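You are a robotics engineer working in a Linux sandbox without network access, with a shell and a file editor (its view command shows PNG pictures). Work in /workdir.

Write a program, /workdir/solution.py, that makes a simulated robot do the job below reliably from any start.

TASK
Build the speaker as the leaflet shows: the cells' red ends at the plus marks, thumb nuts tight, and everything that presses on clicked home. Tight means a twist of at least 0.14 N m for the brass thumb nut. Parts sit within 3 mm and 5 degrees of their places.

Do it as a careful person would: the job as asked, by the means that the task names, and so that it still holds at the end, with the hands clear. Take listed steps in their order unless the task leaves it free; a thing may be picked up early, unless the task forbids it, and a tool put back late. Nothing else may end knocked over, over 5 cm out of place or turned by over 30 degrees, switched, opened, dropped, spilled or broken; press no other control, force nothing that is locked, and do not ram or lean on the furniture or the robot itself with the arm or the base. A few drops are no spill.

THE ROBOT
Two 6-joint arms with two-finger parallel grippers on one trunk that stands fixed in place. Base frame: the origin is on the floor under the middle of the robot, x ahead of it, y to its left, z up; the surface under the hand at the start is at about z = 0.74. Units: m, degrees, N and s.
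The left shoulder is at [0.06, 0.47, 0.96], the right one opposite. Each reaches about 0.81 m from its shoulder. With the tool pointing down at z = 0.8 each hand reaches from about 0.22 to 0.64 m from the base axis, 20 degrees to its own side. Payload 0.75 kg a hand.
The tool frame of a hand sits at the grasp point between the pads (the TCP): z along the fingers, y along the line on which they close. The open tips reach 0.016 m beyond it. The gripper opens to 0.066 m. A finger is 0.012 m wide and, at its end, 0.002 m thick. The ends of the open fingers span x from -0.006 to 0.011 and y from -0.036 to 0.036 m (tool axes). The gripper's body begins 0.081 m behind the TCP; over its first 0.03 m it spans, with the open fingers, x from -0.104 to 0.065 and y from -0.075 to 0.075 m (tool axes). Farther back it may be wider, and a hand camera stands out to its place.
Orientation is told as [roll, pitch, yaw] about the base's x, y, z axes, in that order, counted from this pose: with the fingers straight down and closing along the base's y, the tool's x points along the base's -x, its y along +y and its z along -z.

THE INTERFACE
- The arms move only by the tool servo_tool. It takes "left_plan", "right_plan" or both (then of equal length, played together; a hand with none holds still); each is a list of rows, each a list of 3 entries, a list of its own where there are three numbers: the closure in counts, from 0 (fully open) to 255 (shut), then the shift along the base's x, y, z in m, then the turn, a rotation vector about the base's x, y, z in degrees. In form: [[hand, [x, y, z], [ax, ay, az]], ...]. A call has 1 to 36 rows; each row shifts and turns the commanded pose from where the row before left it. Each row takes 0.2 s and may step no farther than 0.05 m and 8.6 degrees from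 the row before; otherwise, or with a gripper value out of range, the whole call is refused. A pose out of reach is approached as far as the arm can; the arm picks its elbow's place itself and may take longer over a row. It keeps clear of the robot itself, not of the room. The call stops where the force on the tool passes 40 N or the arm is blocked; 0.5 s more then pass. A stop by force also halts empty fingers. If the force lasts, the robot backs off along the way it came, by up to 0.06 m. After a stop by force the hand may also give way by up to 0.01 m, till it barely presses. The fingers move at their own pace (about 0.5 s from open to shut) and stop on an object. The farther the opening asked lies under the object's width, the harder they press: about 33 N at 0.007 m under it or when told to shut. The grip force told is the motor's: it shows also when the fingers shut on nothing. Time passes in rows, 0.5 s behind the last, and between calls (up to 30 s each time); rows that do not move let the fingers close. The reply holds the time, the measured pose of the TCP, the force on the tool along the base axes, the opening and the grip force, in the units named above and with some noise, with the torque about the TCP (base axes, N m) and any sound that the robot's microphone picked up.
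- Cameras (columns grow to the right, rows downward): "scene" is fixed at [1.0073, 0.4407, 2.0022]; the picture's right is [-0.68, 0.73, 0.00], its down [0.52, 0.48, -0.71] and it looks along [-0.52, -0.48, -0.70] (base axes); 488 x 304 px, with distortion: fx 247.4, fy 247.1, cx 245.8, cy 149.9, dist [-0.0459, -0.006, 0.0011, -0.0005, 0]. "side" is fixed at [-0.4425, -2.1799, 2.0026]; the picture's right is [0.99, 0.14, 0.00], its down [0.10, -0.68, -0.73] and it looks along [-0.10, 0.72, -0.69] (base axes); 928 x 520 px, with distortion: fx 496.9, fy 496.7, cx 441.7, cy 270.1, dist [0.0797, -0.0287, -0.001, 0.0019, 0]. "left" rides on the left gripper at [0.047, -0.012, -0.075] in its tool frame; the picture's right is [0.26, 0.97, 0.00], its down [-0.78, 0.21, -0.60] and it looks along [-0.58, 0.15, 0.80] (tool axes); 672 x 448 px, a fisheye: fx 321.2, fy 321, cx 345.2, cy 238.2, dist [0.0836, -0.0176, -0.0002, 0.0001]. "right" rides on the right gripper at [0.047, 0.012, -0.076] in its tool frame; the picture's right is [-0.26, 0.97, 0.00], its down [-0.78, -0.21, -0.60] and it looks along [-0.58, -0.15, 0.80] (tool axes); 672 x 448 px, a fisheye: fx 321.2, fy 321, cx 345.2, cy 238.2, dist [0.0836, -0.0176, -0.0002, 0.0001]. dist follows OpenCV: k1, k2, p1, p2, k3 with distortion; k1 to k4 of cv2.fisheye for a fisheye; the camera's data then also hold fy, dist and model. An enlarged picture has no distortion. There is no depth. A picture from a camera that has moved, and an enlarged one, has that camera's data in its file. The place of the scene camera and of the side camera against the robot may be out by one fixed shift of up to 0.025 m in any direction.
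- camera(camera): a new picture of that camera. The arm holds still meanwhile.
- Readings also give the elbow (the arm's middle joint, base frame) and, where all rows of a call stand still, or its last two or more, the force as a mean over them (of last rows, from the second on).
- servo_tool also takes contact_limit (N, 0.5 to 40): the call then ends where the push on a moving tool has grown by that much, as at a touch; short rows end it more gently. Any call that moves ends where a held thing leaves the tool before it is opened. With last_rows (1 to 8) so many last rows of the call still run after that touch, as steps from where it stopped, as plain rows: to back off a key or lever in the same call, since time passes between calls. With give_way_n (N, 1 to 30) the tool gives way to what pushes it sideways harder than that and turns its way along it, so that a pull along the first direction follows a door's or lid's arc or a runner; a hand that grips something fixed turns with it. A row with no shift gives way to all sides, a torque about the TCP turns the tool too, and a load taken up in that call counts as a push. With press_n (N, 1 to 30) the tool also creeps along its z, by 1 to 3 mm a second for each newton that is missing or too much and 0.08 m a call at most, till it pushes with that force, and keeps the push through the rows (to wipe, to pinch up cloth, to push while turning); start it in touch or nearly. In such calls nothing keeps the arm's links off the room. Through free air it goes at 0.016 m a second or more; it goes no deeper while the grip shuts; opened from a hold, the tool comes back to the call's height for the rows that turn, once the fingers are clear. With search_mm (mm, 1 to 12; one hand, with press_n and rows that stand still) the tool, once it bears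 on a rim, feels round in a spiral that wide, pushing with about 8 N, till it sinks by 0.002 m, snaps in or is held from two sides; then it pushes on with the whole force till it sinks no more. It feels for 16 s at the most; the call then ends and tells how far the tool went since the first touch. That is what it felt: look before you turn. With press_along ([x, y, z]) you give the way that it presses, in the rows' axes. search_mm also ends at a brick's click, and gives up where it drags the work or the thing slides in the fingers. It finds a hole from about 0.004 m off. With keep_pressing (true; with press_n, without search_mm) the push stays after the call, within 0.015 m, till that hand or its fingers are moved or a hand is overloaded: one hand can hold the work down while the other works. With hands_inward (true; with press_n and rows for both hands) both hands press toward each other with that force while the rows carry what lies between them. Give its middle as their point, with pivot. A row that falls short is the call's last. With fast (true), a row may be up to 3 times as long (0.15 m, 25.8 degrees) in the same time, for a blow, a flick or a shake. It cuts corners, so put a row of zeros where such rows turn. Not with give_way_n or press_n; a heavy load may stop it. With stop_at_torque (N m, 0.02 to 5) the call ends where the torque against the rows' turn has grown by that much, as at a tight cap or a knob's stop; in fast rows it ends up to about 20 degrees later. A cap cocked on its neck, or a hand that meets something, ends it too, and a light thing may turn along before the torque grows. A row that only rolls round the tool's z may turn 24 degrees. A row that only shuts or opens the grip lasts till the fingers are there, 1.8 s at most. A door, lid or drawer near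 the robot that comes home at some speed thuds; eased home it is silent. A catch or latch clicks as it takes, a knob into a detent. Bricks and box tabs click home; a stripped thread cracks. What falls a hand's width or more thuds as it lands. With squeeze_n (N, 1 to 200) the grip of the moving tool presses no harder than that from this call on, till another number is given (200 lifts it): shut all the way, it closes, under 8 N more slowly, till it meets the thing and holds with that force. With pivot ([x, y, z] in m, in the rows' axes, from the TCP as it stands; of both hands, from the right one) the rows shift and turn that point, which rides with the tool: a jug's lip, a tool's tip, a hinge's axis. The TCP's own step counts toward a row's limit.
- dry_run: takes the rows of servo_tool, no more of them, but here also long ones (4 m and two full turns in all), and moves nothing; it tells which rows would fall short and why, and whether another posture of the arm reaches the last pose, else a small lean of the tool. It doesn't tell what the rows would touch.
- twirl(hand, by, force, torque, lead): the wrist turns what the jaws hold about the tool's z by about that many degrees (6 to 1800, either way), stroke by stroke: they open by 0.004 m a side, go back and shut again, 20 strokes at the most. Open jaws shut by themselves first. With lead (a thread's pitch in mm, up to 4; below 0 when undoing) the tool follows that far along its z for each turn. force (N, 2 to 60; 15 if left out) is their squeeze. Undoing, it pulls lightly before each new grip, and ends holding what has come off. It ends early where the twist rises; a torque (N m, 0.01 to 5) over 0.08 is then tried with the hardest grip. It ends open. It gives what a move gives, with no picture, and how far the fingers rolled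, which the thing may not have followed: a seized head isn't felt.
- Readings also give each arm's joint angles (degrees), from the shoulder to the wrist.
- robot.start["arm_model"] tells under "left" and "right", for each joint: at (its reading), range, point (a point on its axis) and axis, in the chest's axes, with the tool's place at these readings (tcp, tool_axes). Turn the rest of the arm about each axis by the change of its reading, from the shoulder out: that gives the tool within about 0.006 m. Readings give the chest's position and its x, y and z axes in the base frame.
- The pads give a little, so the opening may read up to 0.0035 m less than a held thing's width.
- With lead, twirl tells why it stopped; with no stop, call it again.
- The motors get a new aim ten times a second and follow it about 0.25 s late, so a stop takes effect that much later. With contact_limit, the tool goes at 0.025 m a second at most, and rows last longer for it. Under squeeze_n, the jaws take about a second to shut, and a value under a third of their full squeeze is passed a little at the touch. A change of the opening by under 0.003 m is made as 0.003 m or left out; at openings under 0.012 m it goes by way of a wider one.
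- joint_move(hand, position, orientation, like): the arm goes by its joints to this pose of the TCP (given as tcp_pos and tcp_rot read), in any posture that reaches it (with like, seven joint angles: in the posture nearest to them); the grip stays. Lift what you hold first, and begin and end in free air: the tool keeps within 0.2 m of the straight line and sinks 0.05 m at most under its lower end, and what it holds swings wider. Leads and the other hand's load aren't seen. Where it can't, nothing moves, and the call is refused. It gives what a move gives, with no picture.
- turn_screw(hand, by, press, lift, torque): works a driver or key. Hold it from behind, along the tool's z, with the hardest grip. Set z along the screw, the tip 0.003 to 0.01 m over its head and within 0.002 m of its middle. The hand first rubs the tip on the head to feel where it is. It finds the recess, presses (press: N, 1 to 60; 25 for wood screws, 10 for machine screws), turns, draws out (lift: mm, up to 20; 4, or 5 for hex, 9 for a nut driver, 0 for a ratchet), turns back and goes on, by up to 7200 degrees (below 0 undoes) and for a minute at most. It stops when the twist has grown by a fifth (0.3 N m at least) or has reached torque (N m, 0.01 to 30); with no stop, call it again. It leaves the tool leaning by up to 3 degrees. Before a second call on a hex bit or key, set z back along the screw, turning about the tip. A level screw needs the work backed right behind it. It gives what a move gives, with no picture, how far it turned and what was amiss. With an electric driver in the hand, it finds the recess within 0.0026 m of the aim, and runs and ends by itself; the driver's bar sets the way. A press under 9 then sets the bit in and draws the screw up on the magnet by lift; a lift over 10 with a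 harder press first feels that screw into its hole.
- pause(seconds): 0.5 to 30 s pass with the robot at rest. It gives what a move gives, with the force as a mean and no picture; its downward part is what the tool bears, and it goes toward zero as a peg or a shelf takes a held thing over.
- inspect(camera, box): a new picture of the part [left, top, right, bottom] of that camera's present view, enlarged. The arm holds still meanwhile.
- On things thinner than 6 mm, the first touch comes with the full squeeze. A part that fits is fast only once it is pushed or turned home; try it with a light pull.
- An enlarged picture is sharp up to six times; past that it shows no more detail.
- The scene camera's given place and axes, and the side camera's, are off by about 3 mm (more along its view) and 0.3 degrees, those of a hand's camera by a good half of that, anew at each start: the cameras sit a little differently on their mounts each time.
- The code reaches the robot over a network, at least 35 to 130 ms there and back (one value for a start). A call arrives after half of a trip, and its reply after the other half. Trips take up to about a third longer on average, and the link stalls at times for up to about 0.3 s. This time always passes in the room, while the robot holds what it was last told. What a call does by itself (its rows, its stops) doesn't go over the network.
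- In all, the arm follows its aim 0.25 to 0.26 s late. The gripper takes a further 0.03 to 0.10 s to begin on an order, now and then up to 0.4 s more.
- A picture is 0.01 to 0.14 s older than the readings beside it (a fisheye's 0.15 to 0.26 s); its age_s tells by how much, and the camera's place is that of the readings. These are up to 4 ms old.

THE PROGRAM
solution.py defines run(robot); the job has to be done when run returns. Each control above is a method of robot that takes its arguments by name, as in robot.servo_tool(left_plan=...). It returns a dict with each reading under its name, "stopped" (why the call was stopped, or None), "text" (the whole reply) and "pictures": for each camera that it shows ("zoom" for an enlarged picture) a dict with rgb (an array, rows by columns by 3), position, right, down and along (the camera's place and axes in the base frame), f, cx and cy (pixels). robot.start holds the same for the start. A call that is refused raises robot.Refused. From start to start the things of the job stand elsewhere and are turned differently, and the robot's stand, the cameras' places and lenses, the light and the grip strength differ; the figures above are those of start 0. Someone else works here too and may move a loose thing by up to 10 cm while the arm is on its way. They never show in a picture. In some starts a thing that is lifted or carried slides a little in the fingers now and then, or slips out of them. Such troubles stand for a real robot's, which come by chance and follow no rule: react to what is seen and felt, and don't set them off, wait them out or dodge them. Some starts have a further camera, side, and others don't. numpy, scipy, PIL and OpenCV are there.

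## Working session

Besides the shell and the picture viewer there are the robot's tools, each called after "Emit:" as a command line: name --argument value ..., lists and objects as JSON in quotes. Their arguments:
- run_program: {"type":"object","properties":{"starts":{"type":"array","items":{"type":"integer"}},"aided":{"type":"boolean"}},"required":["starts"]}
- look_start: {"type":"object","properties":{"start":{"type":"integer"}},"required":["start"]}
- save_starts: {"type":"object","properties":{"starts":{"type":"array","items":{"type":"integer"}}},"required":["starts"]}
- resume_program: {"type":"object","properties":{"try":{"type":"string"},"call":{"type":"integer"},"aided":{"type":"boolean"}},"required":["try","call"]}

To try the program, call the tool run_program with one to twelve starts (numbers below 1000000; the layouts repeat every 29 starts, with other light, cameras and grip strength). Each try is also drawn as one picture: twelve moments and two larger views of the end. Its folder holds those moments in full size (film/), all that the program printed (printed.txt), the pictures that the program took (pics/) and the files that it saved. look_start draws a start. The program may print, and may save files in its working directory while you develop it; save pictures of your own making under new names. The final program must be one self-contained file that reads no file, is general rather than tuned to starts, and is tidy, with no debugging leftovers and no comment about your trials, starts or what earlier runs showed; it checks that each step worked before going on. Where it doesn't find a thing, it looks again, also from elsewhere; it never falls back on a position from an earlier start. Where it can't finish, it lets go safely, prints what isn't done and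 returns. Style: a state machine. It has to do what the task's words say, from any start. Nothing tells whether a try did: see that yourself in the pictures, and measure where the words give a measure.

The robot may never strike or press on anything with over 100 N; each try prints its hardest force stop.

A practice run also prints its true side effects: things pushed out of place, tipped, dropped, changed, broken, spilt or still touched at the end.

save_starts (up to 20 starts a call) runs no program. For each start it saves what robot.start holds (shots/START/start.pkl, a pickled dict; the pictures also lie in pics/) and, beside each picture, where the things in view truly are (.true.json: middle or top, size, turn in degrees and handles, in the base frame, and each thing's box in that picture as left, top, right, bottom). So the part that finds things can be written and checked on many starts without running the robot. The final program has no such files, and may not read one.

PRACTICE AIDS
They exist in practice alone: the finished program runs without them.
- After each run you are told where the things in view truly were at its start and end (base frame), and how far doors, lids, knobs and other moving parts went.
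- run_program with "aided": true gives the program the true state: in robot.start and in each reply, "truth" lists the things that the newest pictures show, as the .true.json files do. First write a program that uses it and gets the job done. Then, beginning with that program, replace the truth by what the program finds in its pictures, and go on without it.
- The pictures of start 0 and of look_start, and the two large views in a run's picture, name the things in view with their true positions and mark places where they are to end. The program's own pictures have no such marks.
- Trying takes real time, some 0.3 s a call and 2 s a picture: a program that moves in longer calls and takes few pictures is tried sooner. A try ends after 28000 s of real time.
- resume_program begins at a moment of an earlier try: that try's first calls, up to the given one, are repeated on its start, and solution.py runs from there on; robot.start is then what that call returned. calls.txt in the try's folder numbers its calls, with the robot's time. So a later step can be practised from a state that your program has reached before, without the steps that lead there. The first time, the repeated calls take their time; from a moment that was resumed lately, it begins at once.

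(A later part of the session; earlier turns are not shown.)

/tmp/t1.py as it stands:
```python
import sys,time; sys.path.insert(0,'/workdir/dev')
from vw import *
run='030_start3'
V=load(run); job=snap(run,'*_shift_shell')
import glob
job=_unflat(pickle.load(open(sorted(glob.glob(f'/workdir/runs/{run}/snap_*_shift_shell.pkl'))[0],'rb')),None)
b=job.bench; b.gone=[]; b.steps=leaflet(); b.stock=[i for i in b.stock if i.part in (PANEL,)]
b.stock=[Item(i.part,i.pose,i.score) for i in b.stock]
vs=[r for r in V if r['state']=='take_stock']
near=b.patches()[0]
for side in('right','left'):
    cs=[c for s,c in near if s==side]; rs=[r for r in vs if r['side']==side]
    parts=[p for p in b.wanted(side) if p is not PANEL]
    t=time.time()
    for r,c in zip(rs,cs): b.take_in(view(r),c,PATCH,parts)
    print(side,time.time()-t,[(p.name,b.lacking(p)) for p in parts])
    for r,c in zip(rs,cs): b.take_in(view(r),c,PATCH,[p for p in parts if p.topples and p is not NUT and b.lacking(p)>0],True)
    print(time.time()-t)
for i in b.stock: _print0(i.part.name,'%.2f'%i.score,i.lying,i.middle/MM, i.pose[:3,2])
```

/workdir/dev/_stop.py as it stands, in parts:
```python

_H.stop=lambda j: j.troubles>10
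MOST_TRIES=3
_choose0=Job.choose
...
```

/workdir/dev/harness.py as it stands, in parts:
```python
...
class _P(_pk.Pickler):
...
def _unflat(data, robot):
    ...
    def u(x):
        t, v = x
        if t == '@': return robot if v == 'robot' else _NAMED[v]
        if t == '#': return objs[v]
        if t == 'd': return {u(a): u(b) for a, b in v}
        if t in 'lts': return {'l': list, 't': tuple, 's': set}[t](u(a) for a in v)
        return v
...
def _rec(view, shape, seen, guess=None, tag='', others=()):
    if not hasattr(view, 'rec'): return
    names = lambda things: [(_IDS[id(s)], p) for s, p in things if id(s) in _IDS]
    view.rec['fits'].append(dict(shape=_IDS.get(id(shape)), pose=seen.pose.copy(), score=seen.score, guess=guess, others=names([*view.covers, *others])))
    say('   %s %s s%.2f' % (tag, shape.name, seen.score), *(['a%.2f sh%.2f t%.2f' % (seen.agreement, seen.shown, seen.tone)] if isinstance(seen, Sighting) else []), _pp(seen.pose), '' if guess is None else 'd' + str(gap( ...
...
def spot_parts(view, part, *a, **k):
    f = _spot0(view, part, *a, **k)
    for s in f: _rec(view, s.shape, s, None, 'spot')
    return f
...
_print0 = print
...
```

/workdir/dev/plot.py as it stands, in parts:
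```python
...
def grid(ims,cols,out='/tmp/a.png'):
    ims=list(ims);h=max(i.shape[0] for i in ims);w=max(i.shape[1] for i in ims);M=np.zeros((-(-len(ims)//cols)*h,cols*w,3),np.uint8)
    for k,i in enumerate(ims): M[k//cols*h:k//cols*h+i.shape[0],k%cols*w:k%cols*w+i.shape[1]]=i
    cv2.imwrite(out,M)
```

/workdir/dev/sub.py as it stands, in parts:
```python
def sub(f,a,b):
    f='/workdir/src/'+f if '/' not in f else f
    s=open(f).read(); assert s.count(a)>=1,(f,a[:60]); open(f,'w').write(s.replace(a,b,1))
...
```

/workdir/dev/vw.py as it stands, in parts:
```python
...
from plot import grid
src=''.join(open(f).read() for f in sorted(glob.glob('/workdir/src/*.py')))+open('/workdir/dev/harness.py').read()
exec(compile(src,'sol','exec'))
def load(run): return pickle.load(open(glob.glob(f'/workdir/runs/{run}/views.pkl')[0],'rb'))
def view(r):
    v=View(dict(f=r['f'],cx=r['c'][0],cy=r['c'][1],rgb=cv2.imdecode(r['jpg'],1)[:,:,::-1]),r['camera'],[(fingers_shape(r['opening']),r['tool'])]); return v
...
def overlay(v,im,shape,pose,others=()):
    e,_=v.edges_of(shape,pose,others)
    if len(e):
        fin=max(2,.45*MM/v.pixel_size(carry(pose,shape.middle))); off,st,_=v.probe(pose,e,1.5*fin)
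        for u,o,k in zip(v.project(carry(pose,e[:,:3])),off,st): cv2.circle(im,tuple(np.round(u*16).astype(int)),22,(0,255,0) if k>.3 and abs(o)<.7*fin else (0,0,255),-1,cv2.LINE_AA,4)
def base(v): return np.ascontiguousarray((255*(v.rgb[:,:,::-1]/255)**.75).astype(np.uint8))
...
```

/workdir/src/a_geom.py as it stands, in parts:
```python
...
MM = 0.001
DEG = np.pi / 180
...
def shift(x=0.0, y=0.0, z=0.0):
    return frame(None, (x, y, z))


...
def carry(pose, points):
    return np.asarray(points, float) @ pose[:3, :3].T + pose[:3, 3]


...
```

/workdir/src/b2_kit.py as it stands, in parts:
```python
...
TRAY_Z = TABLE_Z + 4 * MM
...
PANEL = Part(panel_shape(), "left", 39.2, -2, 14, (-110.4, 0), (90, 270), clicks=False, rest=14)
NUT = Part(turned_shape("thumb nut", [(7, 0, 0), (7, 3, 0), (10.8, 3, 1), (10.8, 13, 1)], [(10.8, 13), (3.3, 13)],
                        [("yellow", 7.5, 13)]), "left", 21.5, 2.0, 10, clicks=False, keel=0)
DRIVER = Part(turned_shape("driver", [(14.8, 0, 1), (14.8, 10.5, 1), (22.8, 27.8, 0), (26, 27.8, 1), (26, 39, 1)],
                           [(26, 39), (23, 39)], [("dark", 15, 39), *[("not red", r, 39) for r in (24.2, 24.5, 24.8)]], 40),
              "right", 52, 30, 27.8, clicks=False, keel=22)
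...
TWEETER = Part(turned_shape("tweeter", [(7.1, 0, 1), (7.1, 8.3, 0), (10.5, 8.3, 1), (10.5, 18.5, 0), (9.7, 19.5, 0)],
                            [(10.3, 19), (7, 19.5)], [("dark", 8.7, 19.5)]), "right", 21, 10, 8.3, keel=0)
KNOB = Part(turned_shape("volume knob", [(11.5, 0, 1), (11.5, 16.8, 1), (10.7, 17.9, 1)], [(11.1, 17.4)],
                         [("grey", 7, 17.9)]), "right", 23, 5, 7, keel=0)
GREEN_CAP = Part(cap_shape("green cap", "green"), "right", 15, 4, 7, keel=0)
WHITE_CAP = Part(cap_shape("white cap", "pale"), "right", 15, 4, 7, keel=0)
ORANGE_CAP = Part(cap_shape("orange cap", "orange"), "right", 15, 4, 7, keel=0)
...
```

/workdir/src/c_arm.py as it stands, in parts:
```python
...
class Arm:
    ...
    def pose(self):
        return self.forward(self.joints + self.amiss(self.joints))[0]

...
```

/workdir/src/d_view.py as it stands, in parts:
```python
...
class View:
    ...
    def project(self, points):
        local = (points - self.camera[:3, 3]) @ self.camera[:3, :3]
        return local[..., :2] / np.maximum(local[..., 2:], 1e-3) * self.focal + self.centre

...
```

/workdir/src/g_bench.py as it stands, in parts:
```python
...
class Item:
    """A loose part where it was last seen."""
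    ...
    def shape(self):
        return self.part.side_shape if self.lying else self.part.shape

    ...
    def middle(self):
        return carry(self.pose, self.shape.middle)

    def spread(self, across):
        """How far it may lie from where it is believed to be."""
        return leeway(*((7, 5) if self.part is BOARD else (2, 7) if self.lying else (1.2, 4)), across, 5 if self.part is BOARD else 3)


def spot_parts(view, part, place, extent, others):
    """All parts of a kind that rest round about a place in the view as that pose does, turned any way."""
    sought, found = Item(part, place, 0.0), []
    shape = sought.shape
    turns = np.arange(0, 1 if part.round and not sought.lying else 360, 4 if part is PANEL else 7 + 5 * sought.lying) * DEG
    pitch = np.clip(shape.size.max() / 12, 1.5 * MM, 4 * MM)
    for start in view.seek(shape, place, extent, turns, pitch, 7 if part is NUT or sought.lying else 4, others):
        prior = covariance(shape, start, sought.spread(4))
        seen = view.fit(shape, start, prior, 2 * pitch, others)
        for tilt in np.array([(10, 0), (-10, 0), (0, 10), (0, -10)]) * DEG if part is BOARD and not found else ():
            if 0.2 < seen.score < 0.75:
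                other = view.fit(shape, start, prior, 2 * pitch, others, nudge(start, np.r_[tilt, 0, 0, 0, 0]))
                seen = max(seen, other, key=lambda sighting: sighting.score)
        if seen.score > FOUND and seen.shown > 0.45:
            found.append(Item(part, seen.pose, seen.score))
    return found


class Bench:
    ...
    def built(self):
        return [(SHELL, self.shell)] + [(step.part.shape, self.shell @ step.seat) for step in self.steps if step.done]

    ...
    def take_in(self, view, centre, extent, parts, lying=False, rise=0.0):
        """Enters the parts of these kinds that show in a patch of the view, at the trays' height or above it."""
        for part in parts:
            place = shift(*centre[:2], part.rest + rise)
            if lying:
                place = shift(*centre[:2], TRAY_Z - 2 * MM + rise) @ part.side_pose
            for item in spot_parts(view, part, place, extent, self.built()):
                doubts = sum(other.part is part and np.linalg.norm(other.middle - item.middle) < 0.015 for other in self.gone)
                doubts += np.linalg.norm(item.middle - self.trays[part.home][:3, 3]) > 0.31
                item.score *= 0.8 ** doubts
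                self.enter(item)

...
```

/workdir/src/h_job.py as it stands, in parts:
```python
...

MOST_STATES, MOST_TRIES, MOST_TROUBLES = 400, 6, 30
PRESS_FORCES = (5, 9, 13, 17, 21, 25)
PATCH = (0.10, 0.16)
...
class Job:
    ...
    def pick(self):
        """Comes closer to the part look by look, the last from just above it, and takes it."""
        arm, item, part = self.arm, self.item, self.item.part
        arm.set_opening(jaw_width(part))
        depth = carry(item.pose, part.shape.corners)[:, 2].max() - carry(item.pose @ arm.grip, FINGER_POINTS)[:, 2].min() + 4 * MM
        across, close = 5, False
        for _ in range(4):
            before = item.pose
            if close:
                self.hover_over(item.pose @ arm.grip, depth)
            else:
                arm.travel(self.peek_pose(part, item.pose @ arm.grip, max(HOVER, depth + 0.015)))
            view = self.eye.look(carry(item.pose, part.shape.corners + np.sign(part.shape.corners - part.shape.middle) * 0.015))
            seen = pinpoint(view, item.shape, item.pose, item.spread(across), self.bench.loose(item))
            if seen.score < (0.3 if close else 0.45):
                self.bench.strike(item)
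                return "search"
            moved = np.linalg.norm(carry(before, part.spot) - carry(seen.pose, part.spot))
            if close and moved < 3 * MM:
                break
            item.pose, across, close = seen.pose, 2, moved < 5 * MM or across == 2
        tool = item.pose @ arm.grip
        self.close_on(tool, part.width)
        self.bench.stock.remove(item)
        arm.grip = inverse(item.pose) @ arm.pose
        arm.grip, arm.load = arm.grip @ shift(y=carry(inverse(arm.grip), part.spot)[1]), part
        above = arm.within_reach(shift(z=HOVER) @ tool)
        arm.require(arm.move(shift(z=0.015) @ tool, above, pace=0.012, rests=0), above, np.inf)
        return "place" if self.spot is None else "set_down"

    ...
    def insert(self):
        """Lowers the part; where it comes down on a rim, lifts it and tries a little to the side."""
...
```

```bash
cd /workdir; cat >> /tmp/t1.py <<'E'
ims=[]
for r,c in list(zip([r for r in vs if r['side']=='right'],[c for s,c in near if s=='right'])):
    v=view(r)
    for part in (TWEETER,KNOB,GREEN_CAP,WHITE_CAP,ORANGE_CAP,DRIVER):
      for lying in (False,True):
        place = shift(*c[:2], TRAY_Z - 2 * MM) @ part.side_pose if lying else shift(*c[:2],part.rest)
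        t=time.time()
        f=spot_parts(v,part,place,PATCH,b.built())
        _print0(r['n'],part.name,lying,'%.1f'%(time.time()-t),[('%.2f'%i.score,(i.middle/MM).round(0),i.pose[:3,2].round(2)) for i in f])
        if r['n']==20 and part is TWEETER:
            for i in f:
                im=base(v); overlay(v,im,i.shape,i.pose); u=v.project(i.middle[None])[0].astype(int); ims.append(cv2.resize(im[max(u[1]-60,0):u[1]+60,max(u[0]-60,0):u[0]+60],(400,400),interpolation=cv2.INTER_CUBIC))
grid(ims,3)
E
timeout 300 python3 /tmp/t1.py | tail -48 | grep -v "\[\]$"
```

```text
18 tweeter False 0.1 [('0.89', array([ 435., -388.,  751.]), array([-0.,  0.,  1.])), ('0.62', array([ 414., -159.,  753.]), array([-0., -0.,  1.]))]
18 tweeter True 0.7 [('0.81', array([ 414., -158.,  750.]), array([ 0.08,  1.  , -0.01])), ('0.57', array([ 510., -280.,  752.]), array([ 0.16, -0.99, -0.01])), ('0.66', array([ 436., -392.,  752.]), array([-0.26,  0.97, -0.01]))]
18 volume knob False 0.2 [('0.62', array([ 434., -387.,  752.]), array([-0.,  0.,  1.])), ('0.81', array([ 439., -318.,  752.]), array([-0.,  0.,  1.]))]
18 volume knob True 4.2 [('0.64', array([ 415., -153.,  753.]), array([0.07, 1.  , 0.01])), ('0.57', array([ 414., -160.,  754.]), array([0.13, 0.99, 0.01])), ('0.65', array([ 506., -348.,  753.]), array([-0.32, -0.95,  0.  ])), ('0.72', array([ 509., -349.,  753.]), array([ 0.28,  0.96, -0.02]))]
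18 green cap False 0.1 [('0.96', array([ 383., -370.,  750.]), array([0., 0., 1.]))]
18 green cap True 0.3 [('0.57', array([ 383., -370.,  749.]), array([ 0.28,  0.96, -0.  ])), ('0.82', array([ 383., -369.,  750.]), array([ 0.96, -0.29,  0.  ])), ('0.77', array([ 383., -369.,  750.]), array([-0.96,  0.27, -0.01])), ('0.60', array([ 383., -370.,  749.]), array([-0.28, -0.96, -0.  ])), ('0.60', array([ 383., -369.,  749.]), array([-0.82,  0.57, -0.02])), ('0.61', array([ 383., -370.,  749.]), array([ 0.9 ,  0.44, -0.01])), ('0.63', array([ 383., -370.,  750.]), array([ 0.78, -0.62,  0.02]))]
18 white cap False 0.2 [('0.93', array([ 438., -236.,  752.]), array([-0., -0.,  1.])), ('0.57', array([ 386., -356.,  751.]), array([0., 0., 1.]))]
18 white cap True 5.1 [('0.73', array([ 439., -232.,  750.]), array([-0.95,  0.32,  0.01])), ('0.77', array([ 440., -232.,  750.]), array([ 0.95, -0.32, -0.  ])), ('0.59', array([ 344., -436.,  749.]), array([-0.63, -0.77,  0.  ])), ('0.65', array([ 438., -235.,  749.]), array([-0.65, -0.76,  0.01])), ('0.88', array([ 510., -347.,  750.]), array([-0.24, -0.97,  0.01])), ('0.77', array([ 439., -236.,  749.]), array([ 0.42,  0.91, -0.01])), ('0.86', array([ 509., -346.,  750.]), array([ 0.24,  0.97, -0.01]))]
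18 orange cap False 0.1 [('0.98', array([ 387., -315.,  751.]), array([ 0., -0.,  1.]))]
18 orange cap True 0.4 [('0.57', array([ 387., -315.,  749.]), array([0.19, 0.98, 0.  ])), ('0.59', array([ 387., -315.,  749.]), array([-0.22, -0.98, -0.  ])), ('0.70', array([ 386., -315.,  749.]), array([-0.4 , -0.92,  0.  ])), ('0.72', array([ 388., -311.,  750.]), array([ 0.92, -0.39,  0.  ])), ('0.64', array([ 386., -315.,  749.]), array([-0.91,  0.42, -0.  ]))]
18 driver False 0.2 [('0.58', array([ 501., -272.,  762.]), array([-0.01, -0.  ,  1.  ])), ('0.61', array([ 495., -377.,  761.]), array([-0., -0.,  1.]))]
18 driver True 1.6 [('0.58', array([ 478., -429.,  763.]), array([-0.06, -0.92,  0.39])), ('0.57', array([ 495., -430.,  763.]), array([-0.06, -0.92,  0.39]))]
19 tweeter False 0.1 [('0.63', array([ 599., -267.,  752.]), array([0., 0., 1.]))]
19 tweeter True 1.1 [('0.63', array([ 495., -267.,  752.]), array([-0.93, -0.37, -0.  ])), ('0.75', array([ 495., -264.,  753.]), array([-0.98, -0.21, -0.01])), ('0.64', array([ 534., -255.,  753.]), array([0.99, 0.12, 0.  ]))]
19 volume knob True 4.2 [('0.66', array([ 575., -397.,  753.]), array([-0.95, -0.31, -0.02])), ('0.56', array([ 584., -256.,  752.]), array([-0.77,  0.64, -0.  ]))]
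19 green cap True 0.5 [('0.65', array([ 640., -254.,  750.]), array([-0.99,  0.13,  0.01]))]
19 white cap True 4.4 [('0.67', array([ 523., -350.,  749.]), array([ 0.57,  0.82, -0.02])), ('0.67', array([ 523., -350.,  749.]), array([-0.57, -0.82,  0.02])), ('0.64', array([ 514., -346.,  749.]), array([-0.27, -0.96,  0.01])), ('0.73', array([ 501., -347.,  750.]), array([-0.46,  0.89, -0.01])), ('0.62', array([ 516., -346.,  750.]), array([ 0.33,  0.94, -0.01])), ('0.66', array([ 504., -346.,  749.]), array([-0.21,  0.98, -0.01])), ('0.72', array([ 501., -347.,  750.]), array([ 0.35, -0.94,  0.  ]))]
19 orange cap True 0.5 [('0.65', array([ 640., -254.,  750.]), array([-0.99,  0.13,  0.01]))]
19 driver False 0.2 [('0.95', array([ 595., -267.,  762.]), array([0., 0., 1.])), ('0.92', array([ 587., -388.,  762.]), array([-0., -0.,  1.]))]
19 driver True 1.5 [('0.61', array([ 492., -429.,  764.]), array([-0.06, -0.91,  0.41]))]
20 tweeter False 0.1 [('0.71', array([ 412., -153.,  754.]), array([ 0., -0.,  1.]))]
20 tweeter True 0.5 [('0.67', array([ 415., -154.,  753.]), array([-1.  ,  0.08,  0.01])), ('0.60', array([ 410., -154.,  753.]), array([ 0.99, -0.17,  0.  ])), ('0.64', array([ 412., -153.,  753.]), array([0.99, 0.14, 0.01])), ('0.70', array([ 411., -157.,  752.]), array([ 0.11,  0.99, -0.01])), ('0.59', array([ 406., -157.,  752.]), array([-0.98,  0.2 , -0.01]))]
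20 volume knob False 0.2 [('0.57', array([ 413., -137.,  753.]), array([ 0., -0.,  1.]))]
20 volume knob True 3.8 [('0.57', array([ 423., -160.,  754.]), array([-0.85,  0.53,  0.01])), ('0.57', array([470., -21., 754.]), array([0.21, 0.98, 0.01]))]
20 green cap True 1.3 [('0.69', array([489., -16., 750.]), array([1.  , 0.07, 0.01]))]
20 white cap False 0.2 [('0.94', array([ 437., -234.,  751.]), array([-0.,  0.,  1.])), ('0.60', array([ 416., -133.,  751.]), array([0., 0., 1.]))]
20 white cap True 5.1 [('0.78', array([ 436., -235.,  749.]), array([ 0.52, -0.85, -0.01])), ('0.85', array([ 437., -235.,  748.]), array([-0.52,  0.85,  0.02])), ('0.77', array([ 438., -234.,  749.]), array([ 0.08, -1.  , -0.01])), ('0.73', array([ 438., -234.,  749.]), array([0.02, 1.  , 0.01])), ('0.67', array([ 436., -238.,  750.]), array([-0.89,  0.46,  0.01])), ('0.80', array([ 416., -134.,  750.]), array([-0.2 , -0.98,  0.02])), ('0.72', array([ 437., -235.,  749.]), array([ 0.79, -0.61, -0.  ]))]
20 orange cap True 1.3 [('0.69', array([489., -16., 750.]), array([1.  , 0.07, 0.01]))]
20 driver True 1.4 [('0.65', array([ 405., -158.,  762.]), array([-0.08, -0.94,  0.34])), ('0.64', array([433., -29., 762.]), array([0.11, 0.93, 0.35])), ('0.63', array([398., -25., 763.]), array([0.11, 0.93, 0.35]))]
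21 tweeter True 0.6 [('0.59', array([ 531., -244.,  752.]), array([-0.83, -0.56,  0.01])), ('0.58', array([ 490., -255.,  753.]), array([-1.  ,  0.05, -0.01]))]
21 volume knob False 0.2 [('0.59', array([ 582., -254.,  752.]), array([0., 0., 1.])), ('0.64', array([ 585., -242.,  754.]), array([-0., -0.,  1.]))]
21 volume knob True 3.8 [('0.59', array([ 524., -263.,  754.]), array([ 0.89, -0.45, -0.01])), ('0.59', array([ 618., -248.,  753.]), array([-0.98,  0.2 ,  0.  ]))]
21 white cap False 0.2 [('0.62', array([ 587., -259.,  751.]), array([ 0., -0.,  1.])), ('0.61', array([ 624., -198.,  749.]), array([ 0., -0.,  1.]))]
21 white cap True 4.4 [('0.60', array([ 621., -254.,  749.]), array([ 0.92, -0.39, -0.  ])), ('0.62', array([ 621., -254.,  749.]), array([-0.89,  0.45,  0.  ])), ('0.68', array([ 629., -187.,  748.]), array([ 0.99, -0.13, -0.01])), ('0.67', array([ 533., -229.,  749.]), array([ 0.82,  0.57, -0.  ])), ('0.71', array([ 635., -189.,  749.]), array([ 0.97, -0.23, -0.  ])), ('0.78', array([ 630., -188.,  749.]), array([-1.  ,  0.03,  0.01])), ('0.64', array([ 625., -256.,  749.]), array([ 0.96, -0.26,  0.  ]))]
```

View /tmp/a.png

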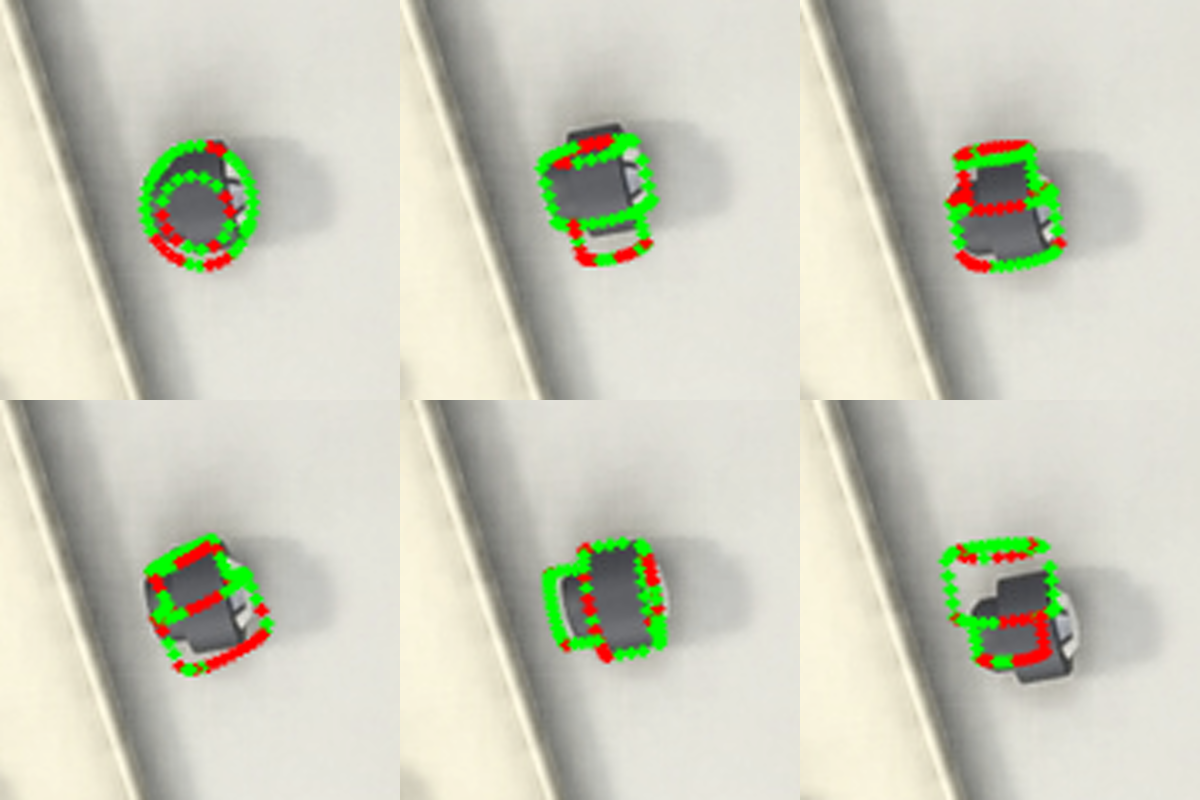

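```bash
cd /workdir; cat src/d_view.py; cat > /tmp/t2.py <<'E'
import sys,time; sys.path.insert(0,'/workdir/dev')
from vw import *
ims=[]
for run in ('030_start3','030_start10','030_start7','030_start22'):
    V=load(run)
    job=_unflat(pickle.load(open(sorted(glob.glob(f'/workdir/runs/{run}/snap_*_shift_shell.pkl'))[0],'rb')),None)
    r=[r for r in V if r['state']=='take_stock'][0]; v=view(r)
    for i in job.bench.stock:
        if i.part in (TWEETER,KNOB,WHITE_CAP,GREEN_CAP):
            im=base(v); u=v.project(carry(i.pose,i.part.shape.middle)[None])[0].astype(int)
            c=im[max(u[1]-35,0):u[1]+35,max(u[0]-35,0):u[0]+35]
            if c.size: ims.append(cv2.resize(c,(220,220),interpolation=cv2.INTER_CUBIC))
grid(ims,5)
E
timeout 100 python3 /tmp/t2.py
```

```text
# ---------------------------------------------------------------- pictures

TONES = {
    "red": lambda hue, sat, light: ((hue < 14) | (hue > 335)) & (sat > 0.33),
    "not red": lambda hue, sat, light: ~TONES["red"](hue, sat, light),
    "orange": lambda hue, sat, light: (hue > 12) & (hue < 42) & (sat > 0.5),
    "yellow": lambda hue, sat, light: (hue > 28) & (hue < 62) & (sat > 0.5),
    "green": lambda hue, sat, light: (hue > 85) & (hue < 175) & (sat > 0.22),
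    "blue": lambda hue, sat, light: (hue > 192) & (hue < 245) & (sat > 0.36),
    "dark": lambda hue, sat, light: (light < 0.62) & ((sat < 0.4) | (light < 0.25)),
    "grey": lambda hue, sat, light: (light > 0.2) & (sat < 0.33),
    "pale": lambda hue, sat, light: (light > 0.55) & (sat < 0.38),
}


class Sighting:
    """A shape's pose as fitted to a picture, with the share of its edges that show and that agree."""

    def __init__(self, pose, agreement=0.0, shown=0.0, tone=0.0, spread=np.full(6, np.inf)):
        self.pose, self.agreement, self.shown, self.tone, self.spread = pose, agreement, shown, tone, spread

    @property
    def score(self):
        return self.agreement * min(1.0, self.tone + 0.3) * min(1.0, self.shown / 0.3)


class View:
    """An enlarged picture with its camera's pose and the things (shape, pose) that stand in the way."""

    def __init__(self, picture, camera, covers=()):
        self.camera, self.covers = camera, list(covers)
        self.focal, self.centre = picture["f"], np.array([picture["cx"], picture["cy"]])
        self.rgb = np.ascontiguousarray(picture["rgb"])
        self.image = cv2.GaussianBlur(255 * (self.rgb.astype(np.float32) / 255) ** 0.8, (0, 0), 1.0)
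        self.size = np.array(self.rgb.shape[1::-1])
        rise = np.linalg.norm(self.image[:, 1:] - self.image[:, :-1], axis=2)
        self.faintest = max(1.5, 3.0 * float(np.median(rise)))
        self.masks = {}

    def project(self, points):
        local = (points - self.camera[:3, 3]) @ self.camera[:3, :3]
        return local[..., :2] / np.maximum(local[..., 2:], 1e-3) * self.focal + self.centre

    def pixel_size(self, point):
        return max((point - self.camera[:3, 3]) @ self.camera[:3, 2], 0.03) / self.focal

    def inside(self, pixels):
        return ((pixels > 4) & (pixels < self.size - 5)).all(-1)

    def shows(self, points, others=()):
        seen = self.inside(self.project(points))
        for shape, pose in (*self.covers, *others):
            back = inverse(pose)
            seen[seen] = ~shape.hides(carry(back, self.camera[:3, 3]), carry(back, points[seen]))
        return seen

    def edges_of(self, shape, pose, others=()):
        """The shape's edge samples in plain sight, and their share of those that it does not hide itself (of 150,
        where it has more)."""
        eye = carry(inverse(pose), self.camera[:3, 3])
        edges = shape.edges(eye)
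        edges = edges[~shape.hides(eye, edges[:, :3])]
        seen = self.shows(carry(pose, edges[:, :3]), others)
        return edges[seen], seen.sum() / np.clip(len(seen), 1, 150)

    def mask(self, tone):
        if tone not in self.masks:
            hue, sat, value = cv2.split(cv2.cvtColor(cv2.GaussianBlur(self.rgb, (0, 0), 1.5).astype(np.float32) / 255,
                                                     cv2.COLOR_RGB2HSV))
            self.masks[tone] = TONES[tone](hue, sat, value / np.percentile(value, 75))
        return self.masks[tone]

    def sample(self, field, pixels):
        index = np.clip(np.round(pixels), 0, self.size - 1).astype(int)
        return field[index[..., 1], index[..., 0]]

    def tone_agreement(self, shape, pose, others=()):
        if not shape.spots:
            return 1.0
        points = carry(pose, [point for point, _ in shape.spots])
        seen = self.shows(points, (*others, (shape, pose)))
        hits = np.array([self.sample(self.mask(tone), pixel) for (_, tone), pixel in zip(shape.spots, self.project(points))])
        return hits[seen].mean() if seen.any() else 0.7

    def probe(self, pose, edges, span):
        """For each edge sample: how far across it the picture has an edge, how strong that is, and how the sample
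        moves across with a nudge of the pose."""
        points = carry(pose, edges[:, :3])
        pixels = self.project(points)
        along = unit(self.project(points + 1e-4 * edges[:, 3:] @ pose[:3, :3].T) - pixels)
        across = along[:, ::-1] * (1, -1)
        steps = np.arange(-span - 1.5, span + 1.51, 0.5)
        profile = 0
        for aside in (-3, -1, 1, 3):
            grid = (pixels[:, None] + steps[:, None] * across[:, None] + aside * along[:, None]).astype(np.float32)
            profile += cv2.remap(self.image, grid[..., 0], grid[..., 1], cv2.INTER_LINEAR, borderMode=cv2.BORDER_REPLICATE) / 4
        rise = np.linalg.norm(profile[:, 4:] - profile[:, :-4], axis=2)
        steps, middle = steps[3:-3], rise[:, 1:-1]
        peaks = (middle >= rise[:, :-2]) & (middle > rise[:, 2:]) & (middle > self.faintest)
        appeal = peaks * np.minimum(middle, 8 * self.faintest) * np.exp(-0.5 * (steps / (0.6 * span)) ** 2)
        best, rows = appeal.argmax(1), np.arange(len(edges))
        before, peak, after = (rise[rows, best + k] for k in range(3))
        offset = steps[best] + 0.25 * (before - after) / np.minimum(before - 2 * peak + after, -1e-6)
        strength = (appeal.max(1) > 0) * np.minimum(peak / (2.5 * self.faintest), 1) * self.inside(pixels)
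        local = (points - self.camera[:3, 3]) @ self.camera[:3, :3]
        slope = self.focal / local[:, 2:] * np.c_[across, -(across * local[:, :2]).sum(1) / local[:, 2]] @ self.camera[:3, :3].T
        return np.where(strength > 0, offset, 0), strength, np.c_[np.cross(points - pose[:3, 3], slope), slope]

    def fit(self, shape, guess, leeway, reach=3 * MM, others=(), start=None):
        """Moves the shape till its edges lie on the picture's. leeway is how far (turns, shifts; or their
        covariance) it may plausibly be from the guess, reach how far off the edges are sought at first."""
        prior = np.linalg.inv(np.diag(np.square(leeway)) if np.ndim(leeway) == 1 else leeway)
        pose = guess if start is None else start
        pixel = self.pixel_size(carry(pose, shape.middle))
        finest = max(2.0, 0.45 * MM / pixel)
        for k, span in enumerate(np.geomspace(np.clip(reach / pixel, finest, 40), finest, 9)):
            if k % 4 == 0:
                edges, shown = self.edges_of(shape, pose, others)
                if len(edges) < 8:
                    return Sighting(pose)
            offset, strength, jacobian = self.probe(pose, edges, span)
            step, astray = np.zeros(6), gap(guess, pose)
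            noise = max(span / 3, 1.0) ** 2 * max(1.0, len(edges) / 40)
            for _ in range(4):
                weight = strength / (1 + ((offset - jacobian @ step) / (span / 2.5)) ** 2) ** 2 / noise
                information = jacobian.T @ (jacobian * weight[:, None]) + prior
                step = np.linalg.solve(information, jacobian.T @ (weight * offset) + prior @ astray)
            pose = nudge(pose, step)
        offset, strength, _ = self.probe(pose, edges, 1.5 * finest)
        agreement = np.mean(strength * (np.abs(offset) < 0.7 * finest))
        return Sighting(pose, agreement, shown, self.tone_agreement(shape, pose, others),
                        np.sqrt(np.diag(np.linalg.inv(information))))

    def edge_field(self, blur):
        """How clearly edges run at each pixel, with the direction as a doubled angle."""
        image = cv2.GaussianBlur(self.image, (0, 0), max(0.5, blur / 3))
        gx, gy = cv2.Sobel(image, -1, 1, 0) / 8, cv2.Sobel(image, -1, 0, 1) / 8
        field = np.dstack([(gx * gx - gy * gy).sum(2), 2 * (gx * gy).sum(2)])
        field /= np.linalg.norm(field, axis=2, keepdims=True) + (2.5 * self.faintest / max(1, blur / 2)) ** 2
        return cv2.GaussianBlur(field, (0, 0), max(0.5, blur / 2))

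    def seek(self, shape, around, extent, turns=(0.0,), pitch=2 * MM, count=5, others=()):
        """Likely poses of a shape within an extent (x, y) of a pose, turned about the vertical by one of the turns."""
        xs, ys = (np.arange(-half, half + 1e-9, pitch) for half in extent)
        places = (np.array(np.meshgrid(xs, ys, [0.0])).reshape(3, -1).T + around[:3, 3]).astype(np.float32)
        places = places[self.inside(self.project(places + around[:3, :3] @ shape.middle))]
        if not len(places):
            return []
        rotations = [about_z(angle) @ around[:3, :3] for angle in turns]
        known = self.open_sky(others)
        tones = np.ones((len(rotations), len(places)), np.float32)
        if shape.spots:
            tones[:] = 0
            fields = {tone: np.where(known, self.mask(tone), np.float32(0.5)) for tone in {t for _, t in shape.spots}}
            for row, rotation in zip(tones, rotations):
                for point, tone in shape.spots:
                    row += self.sample(fields[tone], self.project(places + rotation @ point)) / len(shape.spots)
        floor = max(0.6 * tones.max(), np.sort(tones, axis=None)[-min(tones.size, 40000)])
        field = self.edge_field(pitch / self.pixel_size(places.mean(0))) * known[..., None]
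        lines = np.vstack(shape.top_lines)
        lines = lines[np.linspace(0, len(lines) - 1, min(len(lines), 90)).astype(int)]
        ranked = []
        for row, rotation in zip(tones, rotations):
            kept = places[row >= floor]
            if len(kept):
                points = kept[:, None] + lines[:, :3] @ rotation.T * MM
                pixels = self.project(points)
                along = unit(self.project(points + lines[:, 3:] @ rotation.T * 1e-4) - pixels)
                seen = self.sample(field, pixels)
                match = (seen[..., 0] * (along[..., 1] ** 2 - along[..., 0] ** 2) - seen[..., 1] * 2 * along.prod(-1)).mean(1)
                score = (match + 0.1) * row[row >= floor] ** 2
                ranked += [(score[k], frame(rotation, kept[k])) for k in np.argsort(-score)[:400]]
        chosen = []
        for _, pose in sorted(ranked, key=lambda entry: -entry[0])[:3000]:
            if all(np.abs(carry(pose, shape.corners) - carry(other, shape.corners)).max() > 3.5 * pitch for other in chosen):
                chosen.append(pose)
                if len(chosen) == count:
                    break
        return chosen

    def open_sky(self, others=()):
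        """The pixels that no cover hides, without the picture's border."""
        known = np.zeros(self.rgb.shape[:2], np.uint8)
        known[2:-2, 2:-2] = 1
        for shape, pose in (*self.covers, *others):
            for points in shape.hulls:
                pixels = np.clip(self.project(carry(pose, points)), -2e4, 2e4).astype(np.int32)
                cv2.fillConvexPoly(known, cv2.convexHull(pixels), 0)
        return known > 0
```

View /tmp/a.png

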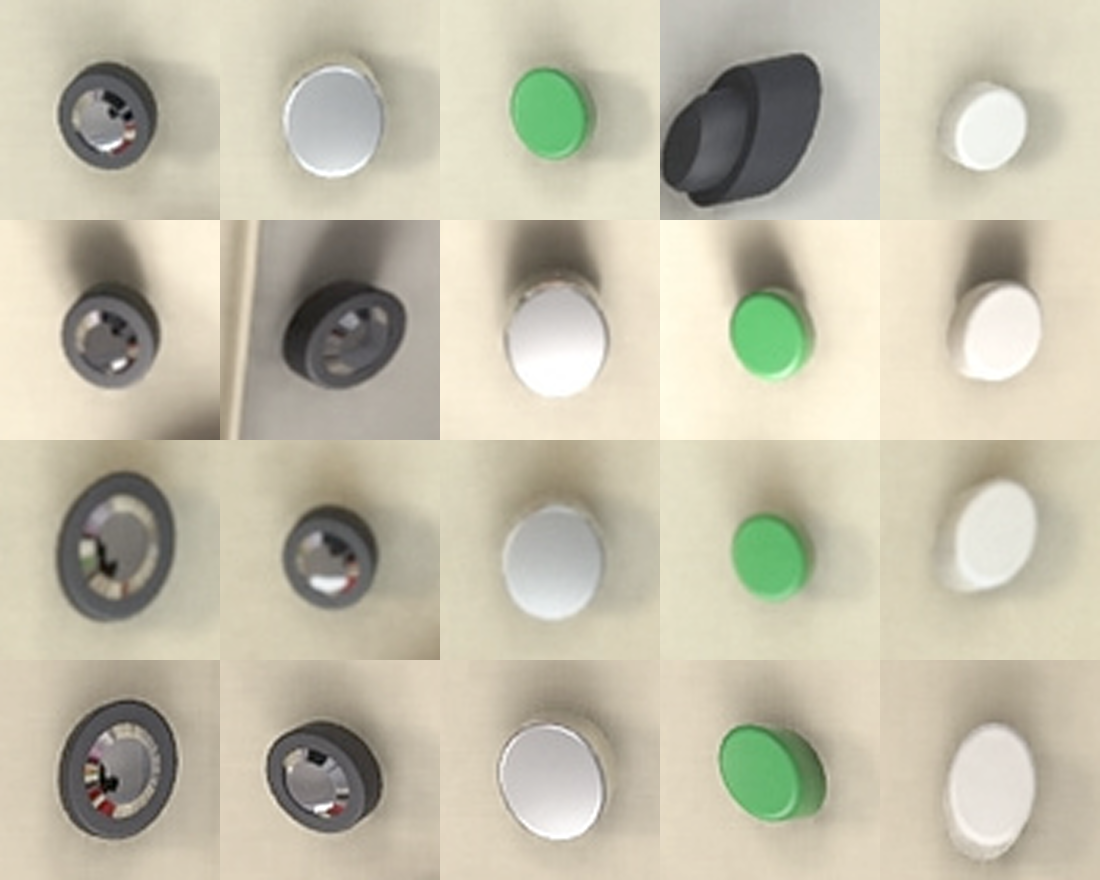

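```bash
cd /workdir; cat dev/sub.py; python3 - <<'E'
import sys; sys.path.insert(0,'dev')
from sub import *
sub('src/g_bench.py','''def spot_parts(view, part, place, extent, others):
    """All parts of a kind that rest round about a place in the view as that pose does, turned any way."""
    sought, found = Item(part, place, 0.0), []
''','''def spot_parts(view, part, floor, extent, others, lying):
    """All parts of a kind that stand, or lie on their sides, round about a point of a level floor."""
    place = shift(*floor) @ (part.side_pose if lying else shift(z=part.rest - TRAY_Z))
    sought, found = Item(part, place, 0.0), []
''')
sub('src/g_bench.py','''4 if part is PANEL else 7 + 5 * sought.lying) * DEG''','''4 if part is PANEL else 7 + 5 * lying) * DEG''')
sub('src/g_bench.py','''1 if part.round and not sought.lying else 360''','''1 if part.round and not lying else 360''')
sub('src/g_bench.py','''7 if part is NUT or sought.lying else 4''','''7 if part is NUT or lying else 4''')
sub('src/g_bench.py','''            place = shift(*centre[:2], part.rest + rise)
            if lying:
                place = shift(*centre[:2], TRAY_Z - 2 * MM + rise) @ part.side_pose
            for item in spot_parts(view, part, place, extent, self.built()):
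''','''            for item in spot_parts(view, part, (*centre[:2], TRAY_Z - 2 * MM * lying + rise), extent, self.built(), lying):
''')
sub('src/g_bench.py','''                item.score *= 0.8 ** doubts
''','''                item.score *= 0.8 ** (doubts + 0.4 * lying)
''')
sub('src/g_bench.py','''    def spread(self, across):''','''    @property
    def floor(self):
        """The point under its middle on which it rests."""
        return np.r_[self.middle[:2], self.pose[2, 3] - (self.part.side_pose[2, 3] if self.lying else self.part.rest - TRAY_Z)]

    def spread(self, across):''')
sub('src/h_job.py','''            if seen.score < (0.3 if close else 0.45):
''','''            if part.topples and across > 2 and seen.score < 0.8:
                rivals = [rival for lying in (False, True) for rival in spot_parts(view, part, item.floor, (0.02, 0.02), self.bench.built(), lying)]
                rival = max(rivals, key=lambda rival: rival.score - 0.05 * rival.lying, default=item)
                if rival is not item and rival.score > seen.score + 0.05 and rival.pose[:3, 2] @ item.pose[:3, 2] < 0.9:
                    item.pose, item.score = rival.pose, rival.score
                    return "choose"
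            if seen.score < (0.3 if close else 0.45):
''')
sub('src/h_job.py','MOST_STATES, MOST_TRIES, MOST_TROUBLES = 400, 6, 30','MOST_STATES, MOST_TRIES, MOST_TROUBLES = 400, 9, 30')
sub('dev/harness.py',"_rec(view, s.shape, s, None, 'spot')","_rec(view, s.shape, s, None, 'spot' + ' lying' * bool(s.lying))")
sub('dev/_stop.py','MOST_TRIES=3','MOST_TRIES=5')
sub('dev/_stop.py','j.troubles>10','j.troubles>12')
E
sed -i '/^ims=\[\]/,$d' /tmp/t1.py; timeout 300 python3 /tmp/t1.py | tail -12; ./build.sh 2100 dev/harness.py dev/_stop.py
```

```text
def sub(f,a,b):
    f='/workdir/src/'+f if '/' not in f else f
    s=open(f).read(); assert s.count(a)>=1,(f,a[:60]); open(f,'w').write(s.replace(a,b,1))
def block(f,start,end,new):
    f='/workdir/src/'+f if '/' not in f else f
    s=open(f).read(); i=s.index(start); j=s.index(end,i+1) if end else len(s); open(f,'w').write(s[:i]+new+s[j:])
orange cap 0.98 False [ 386.66 -314.9   751.11] [ 0. -0.  1.]
driver 0.95 False [ 595.19 -267.43  761.91] [0. 0. 1.]
driver 0.92 False [ 587.4  -387.52  761.81] [-0. -0.  1.]
tweeter 0.71 False [ 411.67 -153.35  754.17] [ 0. -0.  1.]
white cap 0.94 False [ 436.55 -233.61  750.69] [-0.  0.  1.]
cell 0.71 False [429.21 251.22 752.25] [-0. -0.  1.]
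cell 0.80 False [477.2  249.73 752.47] [-0. -0.  1.]
amplifier board 0.83 False [429.42 399.78 765.74] [-0.28 -0.04  0.96]
thumb nut 0.89 False [369.02 292.9  747.26] [0.   0.01 1.  ]
thumb nut 0.88 False [371.89 351.78 747.92] [ 0.   -0.01  1.  ]
thumb nut 0.88 False [374.68 409.71 748.21] [-0.  0.  1.]
thumb nut 0.84 False [366.29 235.18 747.92] [-0. -0.  1.]
2091 solution.py
```

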